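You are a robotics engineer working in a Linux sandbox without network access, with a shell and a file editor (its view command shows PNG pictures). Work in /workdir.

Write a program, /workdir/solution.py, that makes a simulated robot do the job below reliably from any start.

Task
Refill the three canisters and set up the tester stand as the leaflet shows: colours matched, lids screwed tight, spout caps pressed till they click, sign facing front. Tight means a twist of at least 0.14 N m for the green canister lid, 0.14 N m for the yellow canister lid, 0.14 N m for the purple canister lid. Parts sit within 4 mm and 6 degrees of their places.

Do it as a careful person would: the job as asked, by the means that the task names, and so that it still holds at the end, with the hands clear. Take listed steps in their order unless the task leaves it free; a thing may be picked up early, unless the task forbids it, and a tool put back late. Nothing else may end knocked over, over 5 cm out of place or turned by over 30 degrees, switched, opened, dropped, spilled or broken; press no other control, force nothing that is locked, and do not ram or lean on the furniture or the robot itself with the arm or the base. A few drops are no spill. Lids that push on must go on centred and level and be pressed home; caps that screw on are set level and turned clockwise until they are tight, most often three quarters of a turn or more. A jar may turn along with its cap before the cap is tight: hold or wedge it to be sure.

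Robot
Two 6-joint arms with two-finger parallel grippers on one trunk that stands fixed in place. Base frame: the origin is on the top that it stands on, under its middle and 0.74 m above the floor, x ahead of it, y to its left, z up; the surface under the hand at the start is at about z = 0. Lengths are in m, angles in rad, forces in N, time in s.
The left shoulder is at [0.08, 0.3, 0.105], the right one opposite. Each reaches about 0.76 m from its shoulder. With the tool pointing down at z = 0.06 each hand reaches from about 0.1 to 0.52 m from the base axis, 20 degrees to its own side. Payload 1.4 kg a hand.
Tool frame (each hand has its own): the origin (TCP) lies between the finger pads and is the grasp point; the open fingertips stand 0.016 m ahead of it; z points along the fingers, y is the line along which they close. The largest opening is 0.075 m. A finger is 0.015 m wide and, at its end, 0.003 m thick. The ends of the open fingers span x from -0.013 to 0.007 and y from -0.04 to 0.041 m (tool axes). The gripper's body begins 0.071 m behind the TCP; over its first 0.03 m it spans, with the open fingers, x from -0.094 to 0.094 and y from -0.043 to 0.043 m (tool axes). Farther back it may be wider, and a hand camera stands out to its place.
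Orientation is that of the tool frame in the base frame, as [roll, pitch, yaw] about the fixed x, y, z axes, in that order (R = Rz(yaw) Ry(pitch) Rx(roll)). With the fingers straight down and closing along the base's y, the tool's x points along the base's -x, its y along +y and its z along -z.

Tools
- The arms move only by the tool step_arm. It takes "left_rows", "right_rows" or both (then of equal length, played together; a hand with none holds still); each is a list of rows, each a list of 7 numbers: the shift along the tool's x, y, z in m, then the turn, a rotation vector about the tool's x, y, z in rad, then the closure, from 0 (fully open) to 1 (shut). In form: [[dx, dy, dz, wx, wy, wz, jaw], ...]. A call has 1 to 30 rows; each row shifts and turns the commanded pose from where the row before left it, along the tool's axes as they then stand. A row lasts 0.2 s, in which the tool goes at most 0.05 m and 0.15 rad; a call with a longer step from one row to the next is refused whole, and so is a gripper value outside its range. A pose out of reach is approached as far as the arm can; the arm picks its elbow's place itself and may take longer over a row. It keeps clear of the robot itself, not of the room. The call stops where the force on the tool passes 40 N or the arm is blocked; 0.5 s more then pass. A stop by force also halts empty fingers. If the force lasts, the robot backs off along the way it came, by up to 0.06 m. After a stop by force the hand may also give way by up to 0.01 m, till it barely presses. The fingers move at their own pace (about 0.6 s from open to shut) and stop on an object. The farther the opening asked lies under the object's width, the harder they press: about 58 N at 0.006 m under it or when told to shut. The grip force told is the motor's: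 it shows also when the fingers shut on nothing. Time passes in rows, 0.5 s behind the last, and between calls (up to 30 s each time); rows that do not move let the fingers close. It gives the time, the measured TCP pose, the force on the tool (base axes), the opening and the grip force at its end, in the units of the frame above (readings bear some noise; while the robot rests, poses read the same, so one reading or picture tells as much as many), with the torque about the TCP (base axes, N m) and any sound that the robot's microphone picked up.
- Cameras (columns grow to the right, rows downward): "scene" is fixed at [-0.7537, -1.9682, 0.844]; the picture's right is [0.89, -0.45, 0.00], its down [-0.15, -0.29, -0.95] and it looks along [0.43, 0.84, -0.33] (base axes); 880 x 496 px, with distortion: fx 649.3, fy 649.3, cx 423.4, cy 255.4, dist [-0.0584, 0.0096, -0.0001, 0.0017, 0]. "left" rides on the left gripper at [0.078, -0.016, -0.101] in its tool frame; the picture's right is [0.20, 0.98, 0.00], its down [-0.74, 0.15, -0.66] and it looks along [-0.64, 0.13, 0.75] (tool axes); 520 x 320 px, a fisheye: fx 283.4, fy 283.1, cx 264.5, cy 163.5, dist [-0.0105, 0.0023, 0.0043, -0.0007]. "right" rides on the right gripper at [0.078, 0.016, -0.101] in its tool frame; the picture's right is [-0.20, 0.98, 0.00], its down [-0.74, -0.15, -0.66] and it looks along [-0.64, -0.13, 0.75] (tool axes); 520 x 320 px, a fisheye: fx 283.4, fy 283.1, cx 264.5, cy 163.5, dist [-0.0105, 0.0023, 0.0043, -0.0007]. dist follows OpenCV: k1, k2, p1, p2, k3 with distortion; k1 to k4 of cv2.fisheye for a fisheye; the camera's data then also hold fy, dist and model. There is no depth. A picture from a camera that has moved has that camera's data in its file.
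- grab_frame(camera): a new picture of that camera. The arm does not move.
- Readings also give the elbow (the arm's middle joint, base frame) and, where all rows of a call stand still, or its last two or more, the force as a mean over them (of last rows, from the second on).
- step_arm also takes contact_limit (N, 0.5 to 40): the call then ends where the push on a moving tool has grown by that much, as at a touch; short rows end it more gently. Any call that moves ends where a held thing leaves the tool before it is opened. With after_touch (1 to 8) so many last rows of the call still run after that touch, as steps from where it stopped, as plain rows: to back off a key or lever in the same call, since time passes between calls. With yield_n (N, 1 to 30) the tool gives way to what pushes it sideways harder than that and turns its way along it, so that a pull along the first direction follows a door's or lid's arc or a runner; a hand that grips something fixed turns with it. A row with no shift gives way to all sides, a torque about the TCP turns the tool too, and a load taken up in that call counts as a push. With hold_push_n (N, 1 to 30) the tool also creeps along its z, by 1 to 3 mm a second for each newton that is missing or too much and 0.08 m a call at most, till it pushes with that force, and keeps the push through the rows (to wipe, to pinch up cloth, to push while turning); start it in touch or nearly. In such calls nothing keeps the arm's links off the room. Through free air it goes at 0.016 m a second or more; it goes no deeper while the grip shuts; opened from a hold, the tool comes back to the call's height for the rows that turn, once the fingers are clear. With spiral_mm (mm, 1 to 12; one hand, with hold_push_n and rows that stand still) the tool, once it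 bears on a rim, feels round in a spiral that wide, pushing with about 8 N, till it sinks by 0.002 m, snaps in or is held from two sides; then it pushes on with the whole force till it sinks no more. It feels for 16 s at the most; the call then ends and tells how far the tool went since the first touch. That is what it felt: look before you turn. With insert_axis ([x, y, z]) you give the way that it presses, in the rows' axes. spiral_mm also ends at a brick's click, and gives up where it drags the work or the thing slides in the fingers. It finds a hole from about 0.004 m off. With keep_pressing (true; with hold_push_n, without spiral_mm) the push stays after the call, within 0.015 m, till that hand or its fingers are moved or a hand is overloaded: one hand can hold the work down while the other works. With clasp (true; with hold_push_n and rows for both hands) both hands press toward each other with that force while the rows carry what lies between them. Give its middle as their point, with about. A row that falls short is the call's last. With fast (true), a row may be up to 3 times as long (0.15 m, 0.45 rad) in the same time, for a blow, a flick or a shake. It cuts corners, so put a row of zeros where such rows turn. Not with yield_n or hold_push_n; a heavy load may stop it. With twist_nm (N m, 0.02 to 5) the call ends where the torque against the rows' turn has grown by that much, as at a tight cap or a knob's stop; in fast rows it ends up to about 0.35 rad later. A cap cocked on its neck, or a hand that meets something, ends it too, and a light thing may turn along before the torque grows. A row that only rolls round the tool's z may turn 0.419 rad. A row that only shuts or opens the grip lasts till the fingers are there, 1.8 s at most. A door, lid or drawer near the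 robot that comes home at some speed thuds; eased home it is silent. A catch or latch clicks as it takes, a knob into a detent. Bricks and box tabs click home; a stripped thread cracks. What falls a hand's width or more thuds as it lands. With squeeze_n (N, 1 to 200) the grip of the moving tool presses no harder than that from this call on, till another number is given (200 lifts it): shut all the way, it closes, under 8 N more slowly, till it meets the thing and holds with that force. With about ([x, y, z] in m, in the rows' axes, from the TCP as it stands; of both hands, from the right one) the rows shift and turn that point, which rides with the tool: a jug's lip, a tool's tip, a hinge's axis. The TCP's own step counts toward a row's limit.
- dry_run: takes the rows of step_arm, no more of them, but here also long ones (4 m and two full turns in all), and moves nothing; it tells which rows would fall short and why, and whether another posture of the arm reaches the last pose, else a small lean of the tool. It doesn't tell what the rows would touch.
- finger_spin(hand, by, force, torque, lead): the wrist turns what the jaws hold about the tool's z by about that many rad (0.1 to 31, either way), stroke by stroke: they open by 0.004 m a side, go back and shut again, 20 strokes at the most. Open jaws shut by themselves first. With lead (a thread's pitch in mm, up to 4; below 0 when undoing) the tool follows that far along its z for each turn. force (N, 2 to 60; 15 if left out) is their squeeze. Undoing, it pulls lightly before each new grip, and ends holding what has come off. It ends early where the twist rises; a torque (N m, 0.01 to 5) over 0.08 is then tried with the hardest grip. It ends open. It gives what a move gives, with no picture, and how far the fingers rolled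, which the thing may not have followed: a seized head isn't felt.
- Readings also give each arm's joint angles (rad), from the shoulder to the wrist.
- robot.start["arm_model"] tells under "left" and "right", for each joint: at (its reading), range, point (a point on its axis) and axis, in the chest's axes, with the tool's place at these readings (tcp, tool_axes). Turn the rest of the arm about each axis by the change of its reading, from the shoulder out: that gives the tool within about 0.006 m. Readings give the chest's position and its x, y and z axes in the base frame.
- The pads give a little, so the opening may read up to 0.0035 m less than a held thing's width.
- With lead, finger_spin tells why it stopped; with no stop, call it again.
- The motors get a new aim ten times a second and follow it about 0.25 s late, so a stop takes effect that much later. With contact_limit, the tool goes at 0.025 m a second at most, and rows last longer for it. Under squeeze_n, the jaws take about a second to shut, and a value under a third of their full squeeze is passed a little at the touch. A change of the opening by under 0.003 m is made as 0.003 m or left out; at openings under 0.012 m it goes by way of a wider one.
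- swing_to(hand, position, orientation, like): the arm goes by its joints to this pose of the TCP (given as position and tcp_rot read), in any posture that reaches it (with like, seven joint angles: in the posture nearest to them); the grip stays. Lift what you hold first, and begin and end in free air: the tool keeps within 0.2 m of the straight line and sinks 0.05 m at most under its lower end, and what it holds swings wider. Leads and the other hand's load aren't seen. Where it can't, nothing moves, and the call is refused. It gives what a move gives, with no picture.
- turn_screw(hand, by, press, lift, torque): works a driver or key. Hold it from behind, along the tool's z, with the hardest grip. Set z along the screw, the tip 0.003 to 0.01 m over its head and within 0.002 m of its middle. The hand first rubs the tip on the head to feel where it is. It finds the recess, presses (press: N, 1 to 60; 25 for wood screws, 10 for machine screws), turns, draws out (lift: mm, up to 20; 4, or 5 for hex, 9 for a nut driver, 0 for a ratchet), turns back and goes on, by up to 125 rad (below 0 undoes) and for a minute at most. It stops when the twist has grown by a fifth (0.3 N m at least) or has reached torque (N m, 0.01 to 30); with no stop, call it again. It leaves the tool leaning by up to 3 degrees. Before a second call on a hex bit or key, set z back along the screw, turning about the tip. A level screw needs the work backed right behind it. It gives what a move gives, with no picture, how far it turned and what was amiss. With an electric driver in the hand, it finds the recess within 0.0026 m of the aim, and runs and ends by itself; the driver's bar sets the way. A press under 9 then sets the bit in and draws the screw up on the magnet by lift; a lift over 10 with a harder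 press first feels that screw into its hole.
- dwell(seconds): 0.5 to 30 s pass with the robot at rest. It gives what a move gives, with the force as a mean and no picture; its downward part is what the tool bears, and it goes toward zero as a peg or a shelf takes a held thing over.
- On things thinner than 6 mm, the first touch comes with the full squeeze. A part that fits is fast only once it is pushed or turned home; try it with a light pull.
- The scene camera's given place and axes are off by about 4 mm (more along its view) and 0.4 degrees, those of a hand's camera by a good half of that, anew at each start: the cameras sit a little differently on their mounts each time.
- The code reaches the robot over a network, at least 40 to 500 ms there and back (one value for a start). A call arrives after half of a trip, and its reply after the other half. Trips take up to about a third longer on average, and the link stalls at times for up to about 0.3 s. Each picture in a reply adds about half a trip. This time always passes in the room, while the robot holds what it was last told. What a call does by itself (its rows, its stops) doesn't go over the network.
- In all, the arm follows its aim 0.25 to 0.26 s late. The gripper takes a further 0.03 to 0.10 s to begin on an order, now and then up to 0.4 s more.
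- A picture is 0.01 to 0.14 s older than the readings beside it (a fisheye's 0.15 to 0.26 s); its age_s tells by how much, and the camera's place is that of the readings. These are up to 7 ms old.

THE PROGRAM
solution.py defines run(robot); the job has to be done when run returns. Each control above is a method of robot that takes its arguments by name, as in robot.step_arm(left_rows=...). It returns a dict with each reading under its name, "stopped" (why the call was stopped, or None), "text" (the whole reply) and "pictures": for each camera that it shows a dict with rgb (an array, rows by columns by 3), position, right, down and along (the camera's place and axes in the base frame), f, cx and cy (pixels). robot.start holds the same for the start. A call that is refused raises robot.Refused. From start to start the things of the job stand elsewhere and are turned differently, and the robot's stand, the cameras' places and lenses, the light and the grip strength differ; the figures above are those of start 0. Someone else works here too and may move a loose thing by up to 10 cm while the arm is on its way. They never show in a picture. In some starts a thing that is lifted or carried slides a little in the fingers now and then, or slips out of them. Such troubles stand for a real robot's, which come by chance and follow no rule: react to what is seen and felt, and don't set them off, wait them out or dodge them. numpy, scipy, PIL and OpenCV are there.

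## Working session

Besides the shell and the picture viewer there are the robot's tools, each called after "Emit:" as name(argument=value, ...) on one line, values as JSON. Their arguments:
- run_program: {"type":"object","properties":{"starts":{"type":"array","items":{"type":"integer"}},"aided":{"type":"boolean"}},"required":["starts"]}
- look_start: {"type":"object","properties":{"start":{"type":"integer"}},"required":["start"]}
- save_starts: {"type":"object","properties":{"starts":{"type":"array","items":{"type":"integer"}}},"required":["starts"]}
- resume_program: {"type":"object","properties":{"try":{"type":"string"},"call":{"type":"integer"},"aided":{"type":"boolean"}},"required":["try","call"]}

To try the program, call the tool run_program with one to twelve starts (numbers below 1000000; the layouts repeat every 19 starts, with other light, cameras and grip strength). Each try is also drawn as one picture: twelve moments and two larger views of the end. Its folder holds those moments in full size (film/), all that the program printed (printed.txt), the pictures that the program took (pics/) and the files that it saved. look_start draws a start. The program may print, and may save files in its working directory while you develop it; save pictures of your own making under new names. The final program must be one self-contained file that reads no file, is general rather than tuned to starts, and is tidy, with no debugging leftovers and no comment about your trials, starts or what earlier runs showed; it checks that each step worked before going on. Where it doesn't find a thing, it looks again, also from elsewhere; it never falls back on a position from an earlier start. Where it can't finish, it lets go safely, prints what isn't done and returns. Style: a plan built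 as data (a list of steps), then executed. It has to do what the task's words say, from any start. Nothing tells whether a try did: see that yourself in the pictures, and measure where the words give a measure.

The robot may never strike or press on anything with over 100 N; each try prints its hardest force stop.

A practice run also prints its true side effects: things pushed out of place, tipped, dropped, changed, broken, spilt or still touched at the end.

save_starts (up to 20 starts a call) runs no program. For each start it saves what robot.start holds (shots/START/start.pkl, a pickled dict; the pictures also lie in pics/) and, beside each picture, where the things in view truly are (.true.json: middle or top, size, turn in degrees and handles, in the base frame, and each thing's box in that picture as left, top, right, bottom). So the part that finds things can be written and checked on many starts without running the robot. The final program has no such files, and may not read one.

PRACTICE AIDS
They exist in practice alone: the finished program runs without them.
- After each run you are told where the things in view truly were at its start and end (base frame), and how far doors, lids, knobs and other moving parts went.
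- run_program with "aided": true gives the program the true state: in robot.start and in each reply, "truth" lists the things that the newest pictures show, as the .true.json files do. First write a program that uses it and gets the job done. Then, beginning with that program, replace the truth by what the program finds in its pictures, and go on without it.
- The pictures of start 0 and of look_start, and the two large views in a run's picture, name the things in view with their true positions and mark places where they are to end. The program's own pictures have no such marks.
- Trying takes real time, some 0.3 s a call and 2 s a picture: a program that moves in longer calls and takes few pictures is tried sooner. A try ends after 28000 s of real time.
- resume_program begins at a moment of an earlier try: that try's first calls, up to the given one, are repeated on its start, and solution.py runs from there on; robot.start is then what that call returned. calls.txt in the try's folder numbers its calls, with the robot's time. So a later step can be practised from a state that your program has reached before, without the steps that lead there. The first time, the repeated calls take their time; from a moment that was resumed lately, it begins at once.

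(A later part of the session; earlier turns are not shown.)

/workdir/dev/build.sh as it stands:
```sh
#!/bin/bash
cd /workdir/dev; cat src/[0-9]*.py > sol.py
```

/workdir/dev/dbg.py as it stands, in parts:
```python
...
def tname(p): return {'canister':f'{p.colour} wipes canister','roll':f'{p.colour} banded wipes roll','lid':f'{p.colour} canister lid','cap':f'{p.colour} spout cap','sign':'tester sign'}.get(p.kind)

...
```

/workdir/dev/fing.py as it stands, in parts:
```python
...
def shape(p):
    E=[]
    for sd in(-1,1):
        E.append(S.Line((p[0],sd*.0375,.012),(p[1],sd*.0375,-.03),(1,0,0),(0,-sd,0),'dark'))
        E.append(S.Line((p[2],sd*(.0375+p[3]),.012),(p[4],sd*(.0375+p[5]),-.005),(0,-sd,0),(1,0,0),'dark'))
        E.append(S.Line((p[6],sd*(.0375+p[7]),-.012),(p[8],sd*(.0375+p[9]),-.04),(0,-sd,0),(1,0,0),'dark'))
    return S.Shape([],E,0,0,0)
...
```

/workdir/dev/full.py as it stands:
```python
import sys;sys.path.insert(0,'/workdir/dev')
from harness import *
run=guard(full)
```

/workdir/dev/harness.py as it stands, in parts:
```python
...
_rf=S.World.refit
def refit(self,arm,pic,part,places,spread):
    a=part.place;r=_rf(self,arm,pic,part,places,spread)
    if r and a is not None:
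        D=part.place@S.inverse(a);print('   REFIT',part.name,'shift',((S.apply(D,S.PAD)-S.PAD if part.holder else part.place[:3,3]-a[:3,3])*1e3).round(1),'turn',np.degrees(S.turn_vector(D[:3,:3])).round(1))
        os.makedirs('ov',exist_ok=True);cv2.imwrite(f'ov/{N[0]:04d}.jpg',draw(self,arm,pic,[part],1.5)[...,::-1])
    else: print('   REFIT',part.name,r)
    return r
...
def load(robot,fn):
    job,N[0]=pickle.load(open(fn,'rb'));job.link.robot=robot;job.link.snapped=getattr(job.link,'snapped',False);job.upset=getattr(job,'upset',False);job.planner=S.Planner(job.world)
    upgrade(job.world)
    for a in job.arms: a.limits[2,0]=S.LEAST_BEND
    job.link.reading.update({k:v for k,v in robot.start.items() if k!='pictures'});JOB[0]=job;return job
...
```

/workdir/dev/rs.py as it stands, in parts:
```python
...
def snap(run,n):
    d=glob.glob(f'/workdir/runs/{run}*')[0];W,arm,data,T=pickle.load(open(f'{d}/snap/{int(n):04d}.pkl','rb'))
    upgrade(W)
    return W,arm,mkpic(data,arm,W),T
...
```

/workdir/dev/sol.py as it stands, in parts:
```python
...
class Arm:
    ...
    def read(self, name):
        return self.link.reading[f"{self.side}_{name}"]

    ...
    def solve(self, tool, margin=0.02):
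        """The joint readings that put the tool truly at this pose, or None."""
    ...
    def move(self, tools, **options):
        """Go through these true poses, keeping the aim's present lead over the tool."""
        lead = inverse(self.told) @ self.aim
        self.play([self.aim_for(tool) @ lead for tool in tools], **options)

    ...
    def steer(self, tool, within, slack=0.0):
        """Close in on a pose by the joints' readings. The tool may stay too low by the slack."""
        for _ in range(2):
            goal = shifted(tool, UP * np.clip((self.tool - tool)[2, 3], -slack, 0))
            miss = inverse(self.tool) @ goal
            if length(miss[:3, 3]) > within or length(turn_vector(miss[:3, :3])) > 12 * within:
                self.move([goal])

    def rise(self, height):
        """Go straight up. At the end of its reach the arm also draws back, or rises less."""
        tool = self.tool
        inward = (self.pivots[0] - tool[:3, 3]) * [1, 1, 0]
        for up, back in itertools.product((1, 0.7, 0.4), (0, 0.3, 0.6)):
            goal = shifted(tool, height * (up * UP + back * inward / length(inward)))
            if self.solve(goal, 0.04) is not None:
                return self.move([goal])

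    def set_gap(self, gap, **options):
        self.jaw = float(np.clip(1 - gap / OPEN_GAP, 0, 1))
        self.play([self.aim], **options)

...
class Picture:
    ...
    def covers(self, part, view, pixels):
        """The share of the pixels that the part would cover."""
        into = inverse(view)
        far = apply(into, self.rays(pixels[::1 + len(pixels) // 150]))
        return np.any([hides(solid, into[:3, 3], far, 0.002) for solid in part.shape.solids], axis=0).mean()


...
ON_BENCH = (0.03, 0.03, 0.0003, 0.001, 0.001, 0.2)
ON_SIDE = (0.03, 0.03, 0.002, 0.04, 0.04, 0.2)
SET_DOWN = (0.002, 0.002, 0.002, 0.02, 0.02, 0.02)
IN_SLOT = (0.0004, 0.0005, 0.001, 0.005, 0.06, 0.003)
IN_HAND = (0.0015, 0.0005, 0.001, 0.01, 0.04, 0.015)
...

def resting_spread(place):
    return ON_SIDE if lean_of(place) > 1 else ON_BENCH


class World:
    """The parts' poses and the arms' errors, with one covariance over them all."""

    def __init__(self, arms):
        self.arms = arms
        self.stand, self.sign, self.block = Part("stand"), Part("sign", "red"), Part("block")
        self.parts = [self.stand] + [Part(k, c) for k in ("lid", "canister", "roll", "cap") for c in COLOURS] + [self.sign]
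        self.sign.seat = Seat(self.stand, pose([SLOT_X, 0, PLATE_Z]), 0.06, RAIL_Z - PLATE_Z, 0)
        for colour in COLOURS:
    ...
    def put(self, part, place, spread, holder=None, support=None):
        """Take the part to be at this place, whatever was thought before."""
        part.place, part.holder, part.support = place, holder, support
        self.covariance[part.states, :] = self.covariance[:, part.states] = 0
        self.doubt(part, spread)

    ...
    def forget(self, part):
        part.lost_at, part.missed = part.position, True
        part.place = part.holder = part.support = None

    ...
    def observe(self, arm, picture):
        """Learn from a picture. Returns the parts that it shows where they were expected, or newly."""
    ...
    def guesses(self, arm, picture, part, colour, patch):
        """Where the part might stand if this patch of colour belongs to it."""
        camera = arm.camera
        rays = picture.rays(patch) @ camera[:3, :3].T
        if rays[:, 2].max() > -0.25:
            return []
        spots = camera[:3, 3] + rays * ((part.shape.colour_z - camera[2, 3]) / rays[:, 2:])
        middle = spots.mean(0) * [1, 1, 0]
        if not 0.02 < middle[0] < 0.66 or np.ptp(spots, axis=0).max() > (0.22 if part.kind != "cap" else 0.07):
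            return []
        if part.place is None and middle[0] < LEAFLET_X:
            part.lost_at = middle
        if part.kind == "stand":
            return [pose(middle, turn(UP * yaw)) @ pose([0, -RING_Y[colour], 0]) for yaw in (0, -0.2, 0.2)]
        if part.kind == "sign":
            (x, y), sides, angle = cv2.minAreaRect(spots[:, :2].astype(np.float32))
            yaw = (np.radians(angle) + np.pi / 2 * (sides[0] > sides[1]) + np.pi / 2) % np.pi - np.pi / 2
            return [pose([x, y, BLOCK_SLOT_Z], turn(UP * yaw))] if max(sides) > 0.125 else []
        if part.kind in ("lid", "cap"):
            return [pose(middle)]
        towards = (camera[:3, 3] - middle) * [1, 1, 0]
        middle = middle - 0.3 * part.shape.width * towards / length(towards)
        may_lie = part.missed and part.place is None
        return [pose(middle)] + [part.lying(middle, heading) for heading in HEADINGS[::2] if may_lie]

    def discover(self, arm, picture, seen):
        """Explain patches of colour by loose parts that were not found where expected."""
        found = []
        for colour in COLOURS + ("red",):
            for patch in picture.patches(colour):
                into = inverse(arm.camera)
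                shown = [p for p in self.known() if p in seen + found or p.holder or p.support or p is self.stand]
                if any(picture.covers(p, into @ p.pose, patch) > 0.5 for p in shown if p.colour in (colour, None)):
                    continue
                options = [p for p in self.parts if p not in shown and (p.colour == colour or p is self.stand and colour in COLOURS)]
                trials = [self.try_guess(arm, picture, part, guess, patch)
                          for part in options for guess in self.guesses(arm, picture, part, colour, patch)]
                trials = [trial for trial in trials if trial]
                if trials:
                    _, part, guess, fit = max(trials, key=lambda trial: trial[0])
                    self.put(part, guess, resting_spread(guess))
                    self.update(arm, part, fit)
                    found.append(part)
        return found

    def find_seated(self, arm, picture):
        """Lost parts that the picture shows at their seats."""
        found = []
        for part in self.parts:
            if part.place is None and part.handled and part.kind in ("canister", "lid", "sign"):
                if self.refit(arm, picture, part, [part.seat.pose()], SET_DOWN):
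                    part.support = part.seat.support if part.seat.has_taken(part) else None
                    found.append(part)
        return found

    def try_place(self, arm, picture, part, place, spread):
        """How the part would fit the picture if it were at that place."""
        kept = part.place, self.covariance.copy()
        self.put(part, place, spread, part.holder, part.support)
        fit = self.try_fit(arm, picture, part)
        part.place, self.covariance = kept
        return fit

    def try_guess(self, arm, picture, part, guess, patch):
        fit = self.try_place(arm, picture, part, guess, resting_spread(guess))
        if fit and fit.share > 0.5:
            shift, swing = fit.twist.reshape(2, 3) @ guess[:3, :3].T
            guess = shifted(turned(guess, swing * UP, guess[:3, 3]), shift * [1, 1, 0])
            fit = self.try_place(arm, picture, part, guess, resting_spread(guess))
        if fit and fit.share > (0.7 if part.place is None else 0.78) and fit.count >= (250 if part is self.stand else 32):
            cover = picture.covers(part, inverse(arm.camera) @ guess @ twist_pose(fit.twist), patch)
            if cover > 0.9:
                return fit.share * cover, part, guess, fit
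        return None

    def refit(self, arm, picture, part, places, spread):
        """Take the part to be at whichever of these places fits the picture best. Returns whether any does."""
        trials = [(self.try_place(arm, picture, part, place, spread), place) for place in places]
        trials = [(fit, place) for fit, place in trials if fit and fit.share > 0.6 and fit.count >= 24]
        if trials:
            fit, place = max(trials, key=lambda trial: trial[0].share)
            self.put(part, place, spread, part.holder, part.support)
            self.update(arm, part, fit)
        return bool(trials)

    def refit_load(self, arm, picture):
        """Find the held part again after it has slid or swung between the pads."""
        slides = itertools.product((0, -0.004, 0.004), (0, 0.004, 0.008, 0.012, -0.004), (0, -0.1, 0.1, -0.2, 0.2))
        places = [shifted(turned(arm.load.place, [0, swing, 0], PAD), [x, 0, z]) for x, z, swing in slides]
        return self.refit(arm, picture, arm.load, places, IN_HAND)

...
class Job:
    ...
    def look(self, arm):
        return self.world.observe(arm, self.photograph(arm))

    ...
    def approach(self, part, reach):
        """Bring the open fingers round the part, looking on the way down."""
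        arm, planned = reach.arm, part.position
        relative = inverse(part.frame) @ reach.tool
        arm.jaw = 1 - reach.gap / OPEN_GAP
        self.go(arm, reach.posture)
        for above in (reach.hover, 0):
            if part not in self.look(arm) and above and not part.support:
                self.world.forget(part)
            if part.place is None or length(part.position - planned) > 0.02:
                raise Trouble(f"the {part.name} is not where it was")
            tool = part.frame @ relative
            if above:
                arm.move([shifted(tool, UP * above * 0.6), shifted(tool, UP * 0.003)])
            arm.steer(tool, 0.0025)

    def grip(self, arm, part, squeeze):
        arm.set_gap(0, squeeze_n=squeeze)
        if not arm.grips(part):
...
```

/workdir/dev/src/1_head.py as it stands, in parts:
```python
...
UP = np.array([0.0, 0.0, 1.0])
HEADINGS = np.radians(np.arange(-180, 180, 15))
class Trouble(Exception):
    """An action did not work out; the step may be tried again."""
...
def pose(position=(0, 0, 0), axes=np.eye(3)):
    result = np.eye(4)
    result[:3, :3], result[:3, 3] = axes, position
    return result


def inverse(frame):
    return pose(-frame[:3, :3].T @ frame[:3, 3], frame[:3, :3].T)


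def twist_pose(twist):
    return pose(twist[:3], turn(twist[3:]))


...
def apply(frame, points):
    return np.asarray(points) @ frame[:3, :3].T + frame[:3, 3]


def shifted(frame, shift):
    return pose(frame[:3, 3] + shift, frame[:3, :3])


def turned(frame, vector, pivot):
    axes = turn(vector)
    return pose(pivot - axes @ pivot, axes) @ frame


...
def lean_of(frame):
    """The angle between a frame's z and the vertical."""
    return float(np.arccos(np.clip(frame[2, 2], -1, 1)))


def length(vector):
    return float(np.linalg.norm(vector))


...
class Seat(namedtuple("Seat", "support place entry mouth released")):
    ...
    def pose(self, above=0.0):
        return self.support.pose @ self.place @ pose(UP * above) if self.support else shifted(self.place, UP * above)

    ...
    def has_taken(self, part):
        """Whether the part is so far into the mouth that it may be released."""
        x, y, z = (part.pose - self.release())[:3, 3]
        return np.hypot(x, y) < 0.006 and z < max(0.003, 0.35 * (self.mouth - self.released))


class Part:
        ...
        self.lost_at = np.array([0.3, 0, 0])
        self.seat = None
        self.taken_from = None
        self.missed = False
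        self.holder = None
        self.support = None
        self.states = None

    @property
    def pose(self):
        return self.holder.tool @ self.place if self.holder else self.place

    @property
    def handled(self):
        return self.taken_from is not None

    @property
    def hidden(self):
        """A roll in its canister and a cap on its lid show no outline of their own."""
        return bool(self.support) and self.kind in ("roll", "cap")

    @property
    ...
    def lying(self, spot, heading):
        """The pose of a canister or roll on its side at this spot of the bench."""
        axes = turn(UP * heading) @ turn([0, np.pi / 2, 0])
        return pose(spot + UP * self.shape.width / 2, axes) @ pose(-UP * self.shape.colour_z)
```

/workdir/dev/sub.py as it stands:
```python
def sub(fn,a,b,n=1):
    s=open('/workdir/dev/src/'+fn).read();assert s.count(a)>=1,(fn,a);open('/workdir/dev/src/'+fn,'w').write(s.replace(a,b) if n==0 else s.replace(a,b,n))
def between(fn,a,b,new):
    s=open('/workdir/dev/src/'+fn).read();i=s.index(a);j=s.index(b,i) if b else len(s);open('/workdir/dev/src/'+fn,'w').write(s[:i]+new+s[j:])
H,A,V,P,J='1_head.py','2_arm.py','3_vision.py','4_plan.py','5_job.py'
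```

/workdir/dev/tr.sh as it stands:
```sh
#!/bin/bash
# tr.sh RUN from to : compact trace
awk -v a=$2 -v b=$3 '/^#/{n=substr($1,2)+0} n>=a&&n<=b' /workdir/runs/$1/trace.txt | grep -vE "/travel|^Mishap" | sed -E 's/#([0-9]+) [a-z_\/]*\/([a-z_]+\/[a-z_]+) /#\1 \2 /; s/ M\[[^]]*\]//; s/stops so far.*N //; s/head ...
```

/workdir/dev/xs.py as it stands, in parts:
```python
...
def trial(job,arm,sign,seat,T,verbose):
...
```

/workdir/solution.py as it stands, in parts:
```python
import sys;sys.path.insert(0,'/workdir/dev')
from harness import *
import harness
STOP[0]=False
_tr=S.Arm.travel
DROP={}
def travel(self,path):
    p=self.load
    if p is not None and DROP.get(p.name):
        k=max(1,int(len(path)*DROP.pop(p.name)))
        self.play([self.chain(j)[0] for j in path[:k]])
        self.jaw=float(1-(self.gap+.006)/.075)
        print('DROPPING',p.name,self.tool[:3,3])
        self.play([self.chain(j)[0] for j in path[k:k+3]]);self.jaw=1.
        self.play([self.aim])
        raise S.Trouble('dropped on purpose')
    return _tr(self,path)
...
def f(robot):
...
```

```bash
cd /workdir/dev; ./tr.sh 042_start6 326 560 170 | grep -vE "look [lr] d[0-9./]+ \[[^]]*\]$" | awk '/ylid|TROUBLE|dwell|DROP|==|grip|stopped/' | head -70
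```

```text
#326 look l d0.5/0.09 [ sta glid ylid plid rsig] seat[ 0.3 0.6 -5.9] tilt[-0. -0.1] true[0.336, 0.176, 0.104] tilt0
== place ['yellow lid'] after call 326 t=541
#328 look l d0.9/0.23 [ sta glid ylid plid] true[0.285, 0.288, 0.012] tilt0
#331 look l d0.1/0.06 [ sta ylid plid] true[0.285, 0.288, 0.012] tilt0
#332 grip/set_gap 1 {'squeeze_n': 20} l p[283.9 284.1 16.1] F[ 0. -1. 2.] g60.7/16.5 
#334 look l d0.3/0.09 [ sta glid ylid plid] held[-2.1 0.2 6.5] true[0.282, 0.291, 0.053] tilt1
DROPPING yellow lid [0.3536 0.2699 0.1893]
!! TROUBLE dropped on purpose
#338 attempt/recover dwell {'seconds': 0.5} l p[357.5 223. 192.6] F[-2. 1. -1.] g0.0/37.6 
#338 attempt/recover dwell {'seconds': 0.5} r p[ 310.8 -327.5 414.5] F[ 1. -1. 1.] g58.0/0.0 
#341 look l d0.5/0.24 [ sta glid plid ycan pcan gcap ycap pcap ylid] true[0.432, 0.274, 0.012] tilt0
#343 look l d1.4/0.30 [ylid plid] true[0.432, 0.274, 0.012] tilt0
#346 look l d0.6/0.10 [ylid plid] true[0.432, 0.274, 0.012] tilt0
#347 grip/set_gap 1 {'squeeze_n': 20} l p[433.1 268.6 16.5] F[3. 0. 2.] g61.1/16.0 
#349 look l d0.6/0.04 [ylid plid] held[-1.9 0.2 6.1] true[0.429, 0.274, 0.048] tilt1
#351 look l d2.0/0.32 [ sta glid ylid ycan rsig] seat[ 1.2 2.9 26.4] tilt[-0.7 -0.1] held[-1.9 0.2 6. ] true[0.337, 0.082, 0.136] tilt1
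#354 look l d0.7/0.12 [ sta glid ylid ycan rsig] seat[ 0.2 0.7 16.2] tilt[ 0. -0.1] held[-1.9 0.2 6. ] true[0.336, 0.08, 0.126] tilt0
#357 look l d0.7/0.13 [ sta glid ylid pcan rsig] seat[-0. -0.6 -0.8] tilt[ 0.1 -0.2] held[-1.9 0.2 6. ] true[0.335, 0.08, 0.109] tilt0
#359 look l d0.3/0.04 [ sta glid ylid pcan rsig] seat[-0.2 -0.7 -0.6] tilt[ 0.1 -0.3] true[0.335, 0.08, 0.109] tilt0
#463 look r d2.5/0.58 [ sta glid pcan gcap ycap pcap rsig ylid] seat[-12.  1.3  2.9] tilt[-1.5 0.1] true[0.323, 0.086, 0.112] tilt9
!! TROUBLE the yellow lid is not where it was
#467 attempt/recover dwell {'seconds': 0.5} l p[325.1 85. 167.4] F[-2. 2. -2.] g75.0/0.1 
#467 attempt/recover dwell {'seconds': 0.5} r p[ 311.2 -325.2 412.1] F[-1. 1. -1.] g58.0/0.0 
#471 look l d0.5/0.11 [ sta glid pcan gcap pcap ylid] seat[ 0.8 -0.3 -3.9] tilt[ 2.5 -0.5] true[0.323, 0.086, 0.112] tilt9
== screw ['yellow lid'] after call 471 t=944
!! TROUBLE the left arm was stopped in row 1 (left hand): the force on the tool passed its limit at 40 N (the readings are from after the stop); the commanded pose is now
#480 attempt/recover dwell {'seconds': 0.5} l p[343.4 76.5 133.8] F[0. 0. 6.] g74.8/0.1 stops so far: 1, the hardest at 40 N
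#480 attempt/recover dwell {'seconds': 0.5} r p[ 311.1 -325.2 412.8] F[ 0. -2. 0.] g58.0/0.1 stops so far: 1, the hardest at 40 N
#495 grip/set_gap 1 {'squeeze_n': 58} l p[357.5 33.8 123.1] F[ 1. 5. 23.] g0.0/40.7 stops so far: 1, the hardest at 40 N
!! TROUBLE the fingers missed the yellow lid
#496 attempt/recover dwell {'seconds': 0.5} l p[356.1 32. 123.5] F[ 0. 5. 22.] g0.0/40.3 stops so far: 1, the hardest at 40 N
#496 attempt/recover dwell {'seconds': 0.5} r p[ 311.1 -325.2 412.8] F[-0. 0. 0.] g58.0/0.1 stops so far: 1, the hardest at 40 N
#512 grip/set_gap 1 {'squeeze_n': 58} l p[343.5 65.9 125. ] F[-3. -1. 18.] g43.9/53.5 stops so far: 1, the hardest at 40 N
!! TROUBLE the fingers missed the yellow lid
#513 attempt/recover dwell {'seconds': 0.5} l p[343.4 66.4 125. ] F[-3. -1. 20.] g43.8/53.3 stops so far: 1, the hardest at 40 N
#513 attempt/recover dwell {'seconds': 0.5} r p[ 311.1 -325.1 412.8] F[-0. 0. -0.] g58.0/0.1 stops so far: 1, the hardest at 40 N
#518 look l d1.1/0.33 [ sta glid ylid plid pcan rsig] seat[ 0.8 0.1 -2.8] tilt[ 1.6 -0.8] true[0.337, 0.08, 0.107] tilt0
#522 look l d0.3/0.06 [ sta glid ylid plid pcan] seat[ 1.1 0.1 -2.5] tilt[ 0.9 -0.6] true[0.337, 0.08, 0.107] tilt0
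#524 look l d1.0/0.22 [ sta glid ylid rsig] seat[ 1.3 0.1 -2.5] tilt[ 0.7 -0.6] true[0.337, 0.08, 0.107] tilt0
#527 grip/set_gap 1 {'squeeze_n': 58} l p[339.1 72.8 111.4] F[-1. 1. -0.] g59.8/53.7 stops so far: 1, the hardest at 40 N
#539 look l d0.8/0.18 [ sta glid ylid pcan gcap ycap pcap rsig] seat[ 1.  1.5 -4. ] tilt[ 0. -0.4] true[0.336, 0.081, 0.105] tilt0
#542 look l d0.9/0.17 [ sta glid ylid rsig] seat[ 0.8 1.1 -4.3] tilt[ 0. -0.2] true[0.336, 0.081, 0.105] tilt0
#545 grip/set_gap 1 {'squeeze_n': 58} l p[338.2 75.1 108.1] F[-0. -1. -1.] g60.1/53.7 stops so far: 1, the hardest at 40 N
#557 look l d0.3/0.12 [ sta glid ylid pcan gcap ycap pcap rsig] seat[ 0.7 1.3 -5.4] tilt[-0.1 -0.2] true[0.336, 0.081, 0.104] tilt0
#560 look l d1.7/0.26 [ sta glid ylid plid pcan rsig] seat[ 0.4 1. -5.6] tilt[-0. -0.2] true[0.336, 0.081, 0.104] tilt0
== place ['purple lid'] after call 560 t=1060
```

```bash
cd /workdir/dev; ./tr.sh 042_start6 350 366 200; ./tr.sh 042_start6 460 530 170;  python3 - <<'EOF'
import pickle
L=pickle.load(open('/workdir/runs/042_start6/log.pkl','rb'));last=None
for l in L:
    if 350<l[0]<470:
        if l[0]<364 and l[1]=='step_arm': print(l[0],l[3]['left_joint angles'],[[round(x*1e3,1) for x in r[:6]] for r in l[2].get('left_rows',[])][:2])
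        for t in l[3].get('truth',[]):
            if t['name']=='yellow canister lid' and t['centre']!=last: last=t['centre'];print('   ',l[0],l[1],last,t['tilt'])
EOF
```

```text
#351 look l d2.0/0.32 [ sta glid ylid ycan rsig] seat[ 1.2 2.9 26.4] tilt[-0.7 -0.1] held[-1.9 0.2 6. ] true[0.337, 0.082, 0.136] tilt1
#352 steer/move 1 l p[337.1 75.3 129.7] F[ 0. -0. 1.] g61.1/16.0 
#353 steer/move 1 l p[336.5 74.4 129. ] F[-0. 1. 1.] g61.1/16.3 
#354 look l d0.7/0.12 [ sta glid ylid ycan rsig] seat[ 0.2 0.7 16.2] tilt[ 0. -0.1] held[-1.9 0.2 6. ] true[0.336, 0.08, 0.126] tilt0
#355 steer/move 1 l p[337.2 73.9 125.7] F[-0. -0. 1.] g61.1/15.9 
#356 insert/move 1 {'contact_limit': 10} l p[336.8 73.5 112.7] F[ 3. -0. 6.] g61.1/16.3 
#357 look l d0.7/0.13 [ sta glid ylid pcan rsig] seat[-0. -0.6 -0.8] tilt[ 0.1 -0.2] held[-1.9 0.2 6. ] true[0.335, 0.08, 0.109] tilt0
#358 let_go/set_gap 1 l p[334.2 74.3 107.9] F[0. 0. 1.] g75.0/0.1 
#359 look l d0.3/0.04 [ sta glid ylid pcan rsig] seat[-0.2 -0.7 -0.6] tilt[ 0.1 -0.3] true[0.335, 0.08, 0.109] tilt0
#360 rise/move 2 l p[312.9 89.7 145.6] F[-1. -0. -2.] g75.0/0.0 
#361 look l d1.5/0.21 [ sta glid plid rsig] seat[-0.2 -0.8 -0.6] tilt[ 0.1 -0.3] true[0.323, 0.086, 0.112] tilt9
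   REFIT yellow lid False
#363 look l d0.4/0.29 [ sta glid pcan gcap pcap]
   REFIT yellow lid False
#365 look r d0.6/0.19 []
   REFIT yellow lid False
#460 look l d0.2/0.13 [plid]
   REFIT yellow lid True
#463 look r d2.5/0.58 [ sta glid pcan gcap ycap pcap rsig ylid] seat[-12.  1.3  2.9] tilt[-1.5 0.1] true[0.323, 0.086, 0.112] tilt9
#466 look l d0.7/0.14 [ sta glid pcan gcap ycap pcap] seat[-12.  1.3  2.9] tilt[-1.5 0.1] true[0.323, 0.086, 0.112] tilt9
!! TROUBLE the yellow lid is not where it was
#467 attempt/recover dwell {'seconds': 0.5} l p[325.1 85. 167.4] F[-2. 2. -2.] g75.0/0.1 
#467 attempt/recover dwell {'seconds': 0.5} r p[ 311.2 -325.2 412.1] F[-1. 1. -1.] g58.0/0.0 
#468 attempt/recover 1 l p[325.6 85.2 167.9] F[-2. 2. -3.] g75.0/0.0 
#469 rise/move 1 l p[324.5 85.6 192.2] F[-3. 2. -4.] g75.0/0.0 
   REFIT yellow lid True
#471 look l d0.5/0.11 [ sta glid pcan gcap pcap ylid] seat[ 0.8 -0.3 -3.9] tilt[ 2.5 -0.5] true[0.323, 0.086, 0.112] tilt9
== screw ['yellow lid'] after call 471 t=944
#473 look l d1.4/0.28 [ sta glid plid pcan rsig] seat[ 0.8 -0.4 -3.9] tilt[ 2.5 -0.5] true[0.323, 0.086, 0.112] tilt9
#474 approach/move 2 l p[339.4 71.5 129.7] F[ 3. -2. 11.] g75.0/0.1 
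#475 steer/move 1 l p[340.  73.4 130. ] F[ 2. -2. 19.] g74.8/0.0 
#476 steer/move 1 l p[339.6 74.8 126.9] F[ 2. 0. 25.] g75.0/0.0 
#477 look l d3.0/0.63 [ sta glid plid pcan] seat[ 0.8 -0.4 -3.9] tilt[ 2.5 -0.5] true[0.326, 0.091, 0.111] tilt10
#478 steer/move 1 l p[341.2 76. 125.6] F[ 0. 1. 30.] g74.8/0.0 
#479 steer/move 1 l p[343.5 76.6 133.1] F[ 0. -1. 8.] g74.8/0.1 (the readings are from after the stop); the commanded pose is now the measured one
!! TROUBLE the left arm was stopped in row 1 (left hand): the force on the tool passed its limit at 40 N (the readings are from after the stop); the commanded pose is now
#480 attempt/recover dwell {'seconds': 0.5} l p[343.4 76.5 133.8] F[0. 0. 6.] g74.8/0.1 stops so far: 1, the hardest at 40 N
#480 attempt/recover dwell {'seconds': 0.5} r p[ 311.1 -325.2 412.8] F[ 0. -2. 0.] g58.0/0.1 stops so far: 1, the hardest at 40 N
#481 attempt/recover 1 l p[343.4 76.5 133.8] F[1. 0. 4.] g74.8/0.0 stops so far: 1, the hardest at 40 N
#482 rise/move 1 l p[342.4 77.6 167.1] F[-3. 4. -3.] g75.0/0.0 stops so far: 1, the hardest at 40 N
#484 look l d2.9/0.57 [ sta glid plid pcan rsig] seat[ 0.8 -0.4 -3.9] tilt[ 2.5 -0.5] true[0.328, 0.092, 0.112] tilt9
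#485 approach/move 2 l p[335.1 75.1 128.5] F[ 3. -1. 12.] g75.0/0.0 stops so far: 1, the hardest at 40 N
#486 steer/move 1 l p[334.7 75.4 127.9] F[ 2. 2. 19.] g75.0/0.0 stops so far: 1, the hardest at 40 N
#487 steer/move 1 l p[333.7 74.9 126.1] F[-2. 2. 25.] g75.0/0.0 stops so far: 1, the hardest at 40 N
#488 look l d2.4/0.35 [ sta glid plid pcan] seat[ 0.8 -0.4 -3.9] tilt[ 2.5 -0.5] true[0.327, 0.092, 0.111] tilt10
#489 steer/move 1 l p[333.8 75.7 123.3] F[-1. 2. 32.] g75.0/0.1 stops so far: 1, the hardest at 40 N
#490 steer/move 1 l p[333.8 76.2 122.5] F[-3. 4. 36.] g75.0/0.0 stops so far: 1, the hardest at 40 N
#491 screw/press 8 l p[340.9 88.8 130.8] F[ 3. 2. 16.] g74.8/0.0 stops so far: 1, the hardest at 40 N
#492 look l d1.2/0.14 [ sta glid plid rsig] seat[ 0.8 -0.4 -3.9] tilt[ 2.5 -0.5] true[0.321, 0.084, 0.111] tilt10
#493 steer/move 1 l p[339.6 86.2 129.4] F[ 2. 8. 23.] g74.8/0.1 stops so far: 1, the hardest at 40 N
#494 steer/move 1 l p[338.3 83.2 125.1] F[ 2. 11. 28.] g74.8/0.0 stops so far: 1, the hardest at 40 N
#495 grip/set_gap 1 {'squeeze_n': 58} l p[357.5 33.8 123.1] F[ 1. 5. 23.] g0.0/40.7 stops so far: 1, the hardest at 40 N
!! TROUBLE the fingers missed the yellow lid
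#496 attempt/recover dwell {'seconds': 0.5} l p[356.1 32. 123.5] F[ 0. 5. 22.] g0.0/40.3 stops so far: 1, the hardest at 40 N
#496 attempt/recover dwell {'seconds': 0.5} r p[ 311.1 -325.2 412.8] F[-0. 0. 0.] g58.0/0.1 stops so far: 1, the hardest at 40 N
#497 recover/set_gap 1 l p[363.9 21.5 128.7] F[ 3. 5. 21.] g74.4/0.1 stops so far: 1, the hardest at 40 N
#498 attempt/recover 2 l p[366.  21. 132.8] F[0. 3. 7.] g74.8/0.1 stops so far: 1, the hardest at 40 N
#499 rise/move 2 l p[362.5 23.7 181. ] F[-3. 4. -3.] g75.0/0.0 stops so far: 1, the hardest at 40 N
#501 look l d3.2/0.66 [ sta glid plid pcan rsig] seat[ 0.8 -0.4 -3.9] tilt[ 2.5 -0.5] true[0.334, 0.065, 0.11] tilt10
#502 approach/move 2 l p[337.1 72.7 126.3] F[ 3. -1. 7.] g74.8/0.1 stops so far: 1, the hardest at 40 N
#503 steer/move 1 l p[339.3 72.5 124.3] F[-1. 0. 11.] g74.8/0.0 stops so far: 1, the hardest at 40 N
#504 steer/move 1 l p[339.3 72. 122.9] F[-0. 3. 16.] g74.7/0.0 stops so far: 1, the hardest at 40 N
#505 look l d1.5/0.35 [ sta glid plid pcan] seat[ 0.8 -0.4 -3.9] tilt[ 2.5 -0.5] true[0.339, 0.064, 0.11] tilt11
#506 steer/move 1 l p[340.7 71.5 123.1] F[-4. 4. 20.] g74.7/0.1 stops so far: 1, the hardest at 40 N
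#507 steer/move 1 l p[340.8 70.1 119.3] F[-4. 5. 22.] g74.7/0.0 stops so far: 1, the hardest at 40 N
#508 screw/press 7 l p[337.9 62.5 126. ] F[-0. -0. 8.] g74.8/0.0 stops so far: 1, the hardest at 40 N
#509 look l d1.1/0.17 [ sta glid plid pcan rsig] seat[ 0.8 -0.4 -3.9] tilt[ 2.5 -0.5] true[0.346, 0.069, 0.11] tilt10
#510 steer/move 1 l p[339.3 64.2 123.4] F[-4. -0. 11.] g74.8/0.1 stops so far: 1, the hardest at 40 N
#511 steer/move 1 l p[340.5 65.7 122.6] F[-4. -1. 16.] g74.8/0.0 stops so far: 1, the hardest at 40 N
#512 grip/set_gap 1 {'squeeze_n': 58} l p[343.5 65.9 125. ] F[-3. -1. 18.] g43.9/53.5 stops so far: 1, the hardest at 40 N
!! TROUBLE the fingers missed the yellow lid
#513 attempt/recover dwell {'seconds': 0.5} l p[343.4 66.4 125. ] F[-3. -1. 20.] g43.8/53.3 stops so far: 1, the hardest at 40 N
#513 attempt/recover dwell {'seconds': 0.5} r p[ 311.1 -325.1 412.8] F[-0. 0. -0.] g58.0/0.1 stops so far: 1, the hardest at 40 N
#514 recover/set_gap 1 l p[335.6 72. 124.5] F[-4. 1. 19.] g74.5/0.1 stops so far: 1, the hardest at 40 N
#515 attempt/recover 2 l p[333.9 70.9 126.6] F[0. 1. 6.] g74.7/0.1 stops so far: 1, the hardest at 40 N
#516 rise/move 1 l p[308.6 90.9 140.9] F[ 2. -2. 2.] g74.8/0.1 stops so far: 1, the hardest at 40 N
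#518 look l d1.1/0.33 [ sta glid ylid plid pcan rsig] seat[ 0.8 0.1 -2.8] tilt[ 1.6 -0.8] true[0.337, 0.08, 0.107] tilt0
#519 approach/move 2 l p[338.  71.5 114.6] F[ 3. -2. 2.] g74.8/0.0 stops so far: 1, the hardest at 40 N
#520 steer/move 1 l p[337.3 75.1 109.1] F[ 3. -3. 1.] g74.8/0.1 stops so far: 1, the hardest at 40 N
#521 steer/move 1 l p[337.1 74.9 112. ] F[ 3. -1. -0.] g74.8/0.2 stops so far: 1, the hardest at 40 N
#522 look l d0.3/0.06 [ sta glid ylid plid pcan] seat[ 1.1 0.1 -2.5] tilt[ 0.9 -0.6] true[0.337, 0.08, 0.107] tilt0
#523 screw/press 7 l p[337.9 73.2 109.5] F[-2. 1. -1.] g74.8/0.2 stops so far: 1, the hardest at 40 N
#524 look l d1.0/0.22 [ sta glid ylid rsig] seat[ 1.3 0.1 -2.5] tilt[ 0.7 -0.6] true[0.337, 0.08, 0.107] tilt0
#525 steer/move 1 l p[337.9 74.5 110.1] F[-3. 2. -1.] g74.8/0.2 stops so far: 1, the hardest at 40 N
#526 steer/move 1 l p[338.7 73.5 112. ] F[-2. 2. -3.] g74.8/0.0 stops so far: 1, the hardest at 40 N
#527 grip/set_gap 1 {'squeeze_n': 58} l p[339.1 72.8 111.4] F[-1. 1. -0.] g59.8/53.7 stops so far: 1, the hardest at 40 N
#528 screw/press 1 l p[338.6 73.2 110.3] F[ 2. -2. 13.] g59.8/54.5 stops so far: 1, the hardest at 40 N
#529 screw/press 3 l p[338.9 73.3 110.6] F[ 0. -0. 11.] g59.8/54.2 stops so far: 1, the hardest at 40 N
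#530 screw/press 4 l p[337.7 73.5 110.3] F[ 2. -2. 12.] g59.8/53.8 stops so far: 1, the hardest at 40 N
    351 grab_frame [0.337, 0.082, 0.136] 1
352 [0.543, 0.309, 0.0, 1.442, 1.398, 1.541, 1.539] [[2.9, 0.1, 10.9, -10.9, 5.3, 4.5]]
    352 step_arm [0.336, 0.081, 0.127] 0
353 [0.546, 0.309, 0.0, 1.445, 1.395, 1.541, 1.539] [[1.1, -0.1, 1.1, 2.1, 0.9, 0.8]]
    353 step_arm [0.336, 0.08, 0.126] 0
355 [0.548, 0.311, 0.0, 1.457, 1.381, 1.541, 1.541] [[0.6, -0.0, 3.7, 1.0, 1.8, -1.2]]
    355 step_arm [0.335, 0.079, 0.122] 0
356 [0.55, 0.309, 0.0, 1.511, 1.328, 1.541, 1.541] [[-0.3, 0.5, 15.5, 1.1, 1.8, -1.2]]
    356 step_arm [0.335, 0.08, 0.109] 0
358 [0.55, 0.309, 0.0, 1.529, 1.319, 1.538, 1.541] [[0.0, 0.0, 0.0, 0.0, 0.0, 0.0]]
360 [0.541, 0.227, 0.0, 1.485, 1.464, 1.538, 1.534] [[-1.2, 14.7, -24.2, -0.0, -0.2, -0.0], [-1.2, 14.7, -24.2, -0.0, -0.2, -0.0]]
    360 step_arm [0.323, 0.086, 0.112] 9
362 [0.794, -0.086, 0.0, 1.541, 1.45, 1.56, 0.003] [[0.7, -9.2, -15.1, 93.8, -10.9, 6.7], [-0.1, -7.8, -25.3, 117.4, -7.6, 3.3]]
```

```bash
cd /workdir/dev; python3 - <<'EOF'
import glob,re,collections
C=collections.Counter()
for f in sorted(glob.glob('/workdir/runs/0[234]*/trace.txt')):
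    L=open(f).read().split('\n')
    for i,l in enumerate(L):
        m=re.match(r"== (screw|straighten) \['(.*)'\]",l)
        if m:
            tag=m[2][0]+'lid' if m[1]=='screw' else 'rsig'
            for j in range(i+1,min(i+12,len(L))):
                if L[j].startswith('=='): break
                if 'approach/move' in L[j]:
                    k=j-1
                    C[m[1],tag in L[k]]+=1
                    if tag not in L[k]: print(f,L[k][:100])
                    break
print(C)
EOF
cat > e5.py <<'EOF'
from sub import *
between(A,'''    def rise(self''','''    def set_gap(''','''    def rise(self, height):
        """Go straight up. At the end of its reach the hand also leans outwards, or rises less."""
        tool = self.tool
        across = np.cross(tool[:3, 3] - self.pivots[0], UP)
        for share, lean in itertools.product((1, 0.7, 0.4), (0, 0.1, 0.2, 0.3)):
            goal = shifted(turned(tool, lean * across / length(across), tool[:3, 3]), UP * share * height)
            if self.solve(goal, 0.03) is not None:
                return self.move([goal])

''')
between(V,'''def resting_spread(''','''class World:''','')
sub(V,'''SET_DOWN = (''','''ASKEW = (0.03, 0.03, 0.006, 0.15, 0.15, 0.2)
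OFF_SEAT = (0.004, 0.004, 0.003, 0.1, 0.1, 0.02)
SET_DOWN = (''')
sub(V,'''                trials = [self.try_guess(arm, picture, part, guess, patch)
                          for part in options for guess in self.guesses(arm, picture, part, colour, patch)]
                trials = [trial for trial in trials if trial]
                if trials:
                    _, part, guess, fit = max(trials, key=lambda trial: trial[0])
                    self.put(part, guess, resting_spread(guess))
''','''                trials = [self.try_guess(arm, picture, part, guess, spread, patch)
                          for part in options for guess in self.guesses(arm, picture, part, colour, patch)
                          for spread in [ON_SIDE if lean_of(guess) > 1 else ON_BENCH] + [ASKEW] * part.lost]
                trials = [trial for trial in trials if trial]
                if trials:
                    _, part, guess, spread, fit = max(trials, key=lambda trial: trial[0])
                    self.put(part, guess, spread)
''')
between(V,'''    def try_guess(self''','''    def refit(self''','''    def try_guess(self, arm, picture, part, guess, spread, patch):
        """The merit and the fit of a guess, if it explains the patch. A part is rather thought level than askew."""
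        fit = self.try_place(arm, picture, part, guess, spread)
        if fit and fit.share > 0.5:
            shift, swing = fit.twist.reshape(2, 3) @ guess[:3, :3].T
            guess = shifted(turned(guess, swing * UP, guess[:3, 3]), shift * [1, 1, 0])
            fit = self.try_place(arm, picture, part, guess, spread)
        share = fit.share - 0.1 * (spread is ASKEW) if fit else 0
        if share > (0.7 if part.place is None else 0.78) and fit.count >= (250 if part is self.stand else 32):
            cover = picture.covers(part, inverse(arm.camera) @ guess @ twist_pose(fit.twist), patch)
            if cover > 0.9:
                return share * cover, part, guess, spread, fit
        return None

''')
sub(V,'''        may_lie = part.missed and part.place is None
        return [pose(middle)] + [part.lying(middle, heading) for heading in HEADINGS[::2] if may_lie]''','''        return [pose(middle)] + [part.lying(middle, heading) for heading in HEADINGS[::2] if part.lost]''')
sub(H,'''    @property
    def handled(self):''','''    @property
    def lost(self):
        return self.missed and self.place is None

    @property
    def handled(self):''')
between(V,'''    def find_seated(self''','''    def try_place(''','''    def find_seated(self, arm, picture):
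        """Lost parts that the picture shows at their seats, or caught on the rim of them."""
        found = []
        for part in self.parts:
            if part.lost and part.handled and part.kind in ("canister", "lid", "sign"):
                places = [part.seat.pose() @ pose([x, y, z]) for x, y in itertools.product((0, -0.01, 0.01), repeat=2)
                          for z in (0, part.seat.mouth)]
                if self.refit(arm, picture, part, places, OFF_SEAT, 0.75):
                    part.support = part.seat.support if part.seat.has_taken(part) else None
                    found.append(part)
        return found

''')
sub(V,"def refit(self, arm, picture, part, places, spread):","def refit(self, arm, picture, part, places, spread, share):")
sub(V,"if fit and fit.share > 0.6 and fit.count >= 24]","if fit and fit.share > share and fit.count >= 24]")
sub(V,"return self.refit(arm, picture, arm.load, places, IN_HAND)","return self.refit(arm, picture, arm.load, places, IN_HAND, 0.6)")
EOF
python3 e5.py; ./build.sh; sed -i 's/def refit(self,arm,pic,part,places,spread):/def refit(self,arm,pic,part,places,spread,share):/; s/r=_rf(self,arm,pic,part,places,spread)/r=_rf(self,arm,pic,part,places,spread,share)/' harness.py; cat rs.py
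```

```text
/workdir/runs/042_start6/trace.txt #473 look l d1.4/0.28 [ sta glid plid pcan rsig] seat[ 0.8 -0.4 -3.9] tilt[ 2.5 -0.5] true[0.323, 0.
Counter({('screw', True): 63, ('straighten', True): 7, ('screw', False): 1})
"""replay snapshots: rs.py RUN n n n"""
from dbg import *
import sys,glob
def mkpic(data,arm,W): return S.Picture(data,arm,W.arms)
def snap(run,n):
    d=glob.glob(f'/workdir/runs/{run}*')[0];W,arm,data,T=pickle.load(open(f'{d}/snap/{int(n):04d}.pkl','rb'))
    upgrade(W)
    return W,arm,mkpic(data,arm,W),T
def verbose():
    tf=S.World.try_fit
    def try_fit(self,arm,pic,part):
        f=tf(self,arm,pic,part)
        if f:print('   ',part.name,part.position.round(3),round(f.share,2),f.count,(f.twist*[1e3,1e3,1e3,57,57,57]).round(1))
        return f
    S.World.try_fit=try_fit
if __name__=='__main__':
    ims=[];verbose()
    for n in sys.argv[2:]:
        W,arm,pic,T=snap(sys.argv[1],n);print(n);seen=W.observe(arm,pic);print([p.name for p in seen]);ims.append(draw(W,arm,pic,seen,1.5 if len(sys.argv)>3 else 3))
    sheet(ims,'../pics/a.png',min(2,len(ims)),1,sys.argv[2:])
```

```bash
cd /workdir/dev; cat > e5.py <<'EOF'
from sub import *
sub(J,"if part not in self.look(arm) and above and not part.support:","if part not in self.look(arm) and above:")
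sub(J,'''            arm.steer(tool, 0.0025)
''','''            arm.steer(tool, 0.0025)
            if (arm.tool - tool)[2, 3] > 0.01:
                raise Trouble(f"the fingers do not get down beside the {part.name}")
''')
EOF
python3 e5.py; ./build.sh; cat > t14.py <<'EOF'
from rs import *
import os,time
run,kind,col,a,b=sys.argv[1:6];d=glob.glob(f'/workdir/runs/{run}*')[0]
for n in range(int(a),int(b)):
    if not os.path.exists(f'{d}/snap/{n:04d}.pkl'): continue
    W,arm,pic,T=snap(run,n);p=W.part(kind,col)
    if p.place is not None: W.forget(p)
    t=time.time();seen=W.observe(arm,pic);tr=T.get(tname(p))
    if p in seen: print(n,arm.side,(S.apply(p.pose,S.UP*p.shape.height/2)*1e3).round(),'tilt',round(np.degrees(S.lean_of(p.pose))),'sup',bool(p.support),'| stand',(W.stand.position*1e3).round(),'true',tr and (tr['centre'],tr['tilt']),round(time.time()-t,1))
    else: print(n,'-',end=' ')
EOF
(python3 t14.py 042_start6 lid yellow 361 420 > /tmp/a.txt & python3 t14.py 042_start32 lid yellow 220 280 > /tmp/b.txt; wait); cat /tmp/a.txt; echo; cat /tmp/b.txt;  python3 t14.py 042_start6 lid yellow 460 520
```

```text
361 left [326.  83. 111.] tilt 9 sup False | stand [338.  76.  -0.] true ([0.323, 0.086, 0.112], 9) 0.5
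363 left [325.  82. 111.] tilt 9 sup False | stand [338.  76.  -0.] true ([0.323, 0.086, 0.112], 9) 0.5
365 - 367 - 369 - 371 - 374 - 376 - 378 - 380 - 382 - 384 - 387 - 390 - 392 - 395 - 397 - 399 - 401 left [325.  82. 112.] tilt 10 sup False | stand [338.  76.  -0.] true ([0.323, 0.086, 0.112], 9) 0.5
404 - 407 left [325.  82. 111.] tilt 9 sup False | stand [338.  76.  -0.] true ([0.323, 0.086, 0.112], 9) 0.5
410 left [323.  81. 113.] tilt 9 sup False | stand [338.  76.  -0.] true ([0.323, 0.086, 0.112], 9) 0.5
413 - 416 - 418 right [331.  89. 107.] tilt 8 sup False | stand [338.  76.  -0.] true ([0.323, 0.086, 0.112], 9) 0.3

222 right [206.  71.  20.] tilt 18 sup False | stand [332. -71.  -0.] true ([0.207, 0.07, 0.02], 17) 0.5
225 right [207.  72.  16.] tilt 13 sup False | stand [332. -71.  -0.] true ([0.207, 0.07, 0.02], 17) 0.5
228 - 230 - 232 - 234 - 236 - 238 - 240 - 242 - 244 - 246 - 249 - 251 - 253 - 255 - 257 - 260 - 262 - 265 - 268 - 271 - 273 - 276 right [206.  71.  19.] tilt 18 sup False | stand [332. -71.  -0.] true ([0.207, 0.07, 0.02], 17) 0.5
278 right [206.  71.  21.] tilt 17 sup False | stand [332. -71.  -0.] true ([0.207, 0.07, 0.02], 17) 0.3
460 - 463 right [325.  86. 109.] tilt 8 sup False | stand [338.  76.  -0.] true ([0.323, 0.086, 0.112], 9) 0.5
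466 left [326.  82. 113.] tilt 8 sup False | stand [340.  76.  -0.] true ([0.323, 0.086, 0.112], 9) 0.5
471 - 473 left [326.  81. 113.] tilt 9 sup False | stand [340.  75.  -0.] true ([0.323, 0.086, 0.112], 9) 0.6
477 left [329.  86. 111.] tilt 9 sup False | stand [340.  75.  -0.] true ([0.326, 0.091, 0.111], 10) 0.6
484 left [331.  87. 112.] tilt 9 sup False | stand [340.  75.  -0.] true ([0.328, 0.092, 0.112], 9) 0.5
488 left [330.  87. 111.] tilt 10 sup False | stand [340.  75.  -0.] true ([0.327, 0.092, 0.111], 10) 0.6
492 left [325.  79. 112.] tilt 10 sup False | stand [340.  75.  -0.] true ([0.321, 0.084, 0.111], 10) 0.5
501 left [337.  60. 111.] tilt 9 sup False | stand [339.  76.  -0.] true ([0.334, 0.065, 0.11], 10) 0.6
505 left [342.  59. 110.] tilt 10 sup False | stand [339.  75.  -0.] true ([0.339, 0.064, 0.11], 11) 0.6
509 left [349.  64. 110.] tilt 10 sup False | stand [339.  75.  -0.] true ([0.346, 0.069, 0.11], 10) 0.5
518 left [339.  75. 108.] tilt 0 sup True | stand [339.  76.  -0.] true ([0.337, 0.08, 0.107], 0) 0.5
```

```bash
cd /workdir; cp dev/full.py solution.py; cp -r dev/src dev/src_v43
```

```text
(no output)
```

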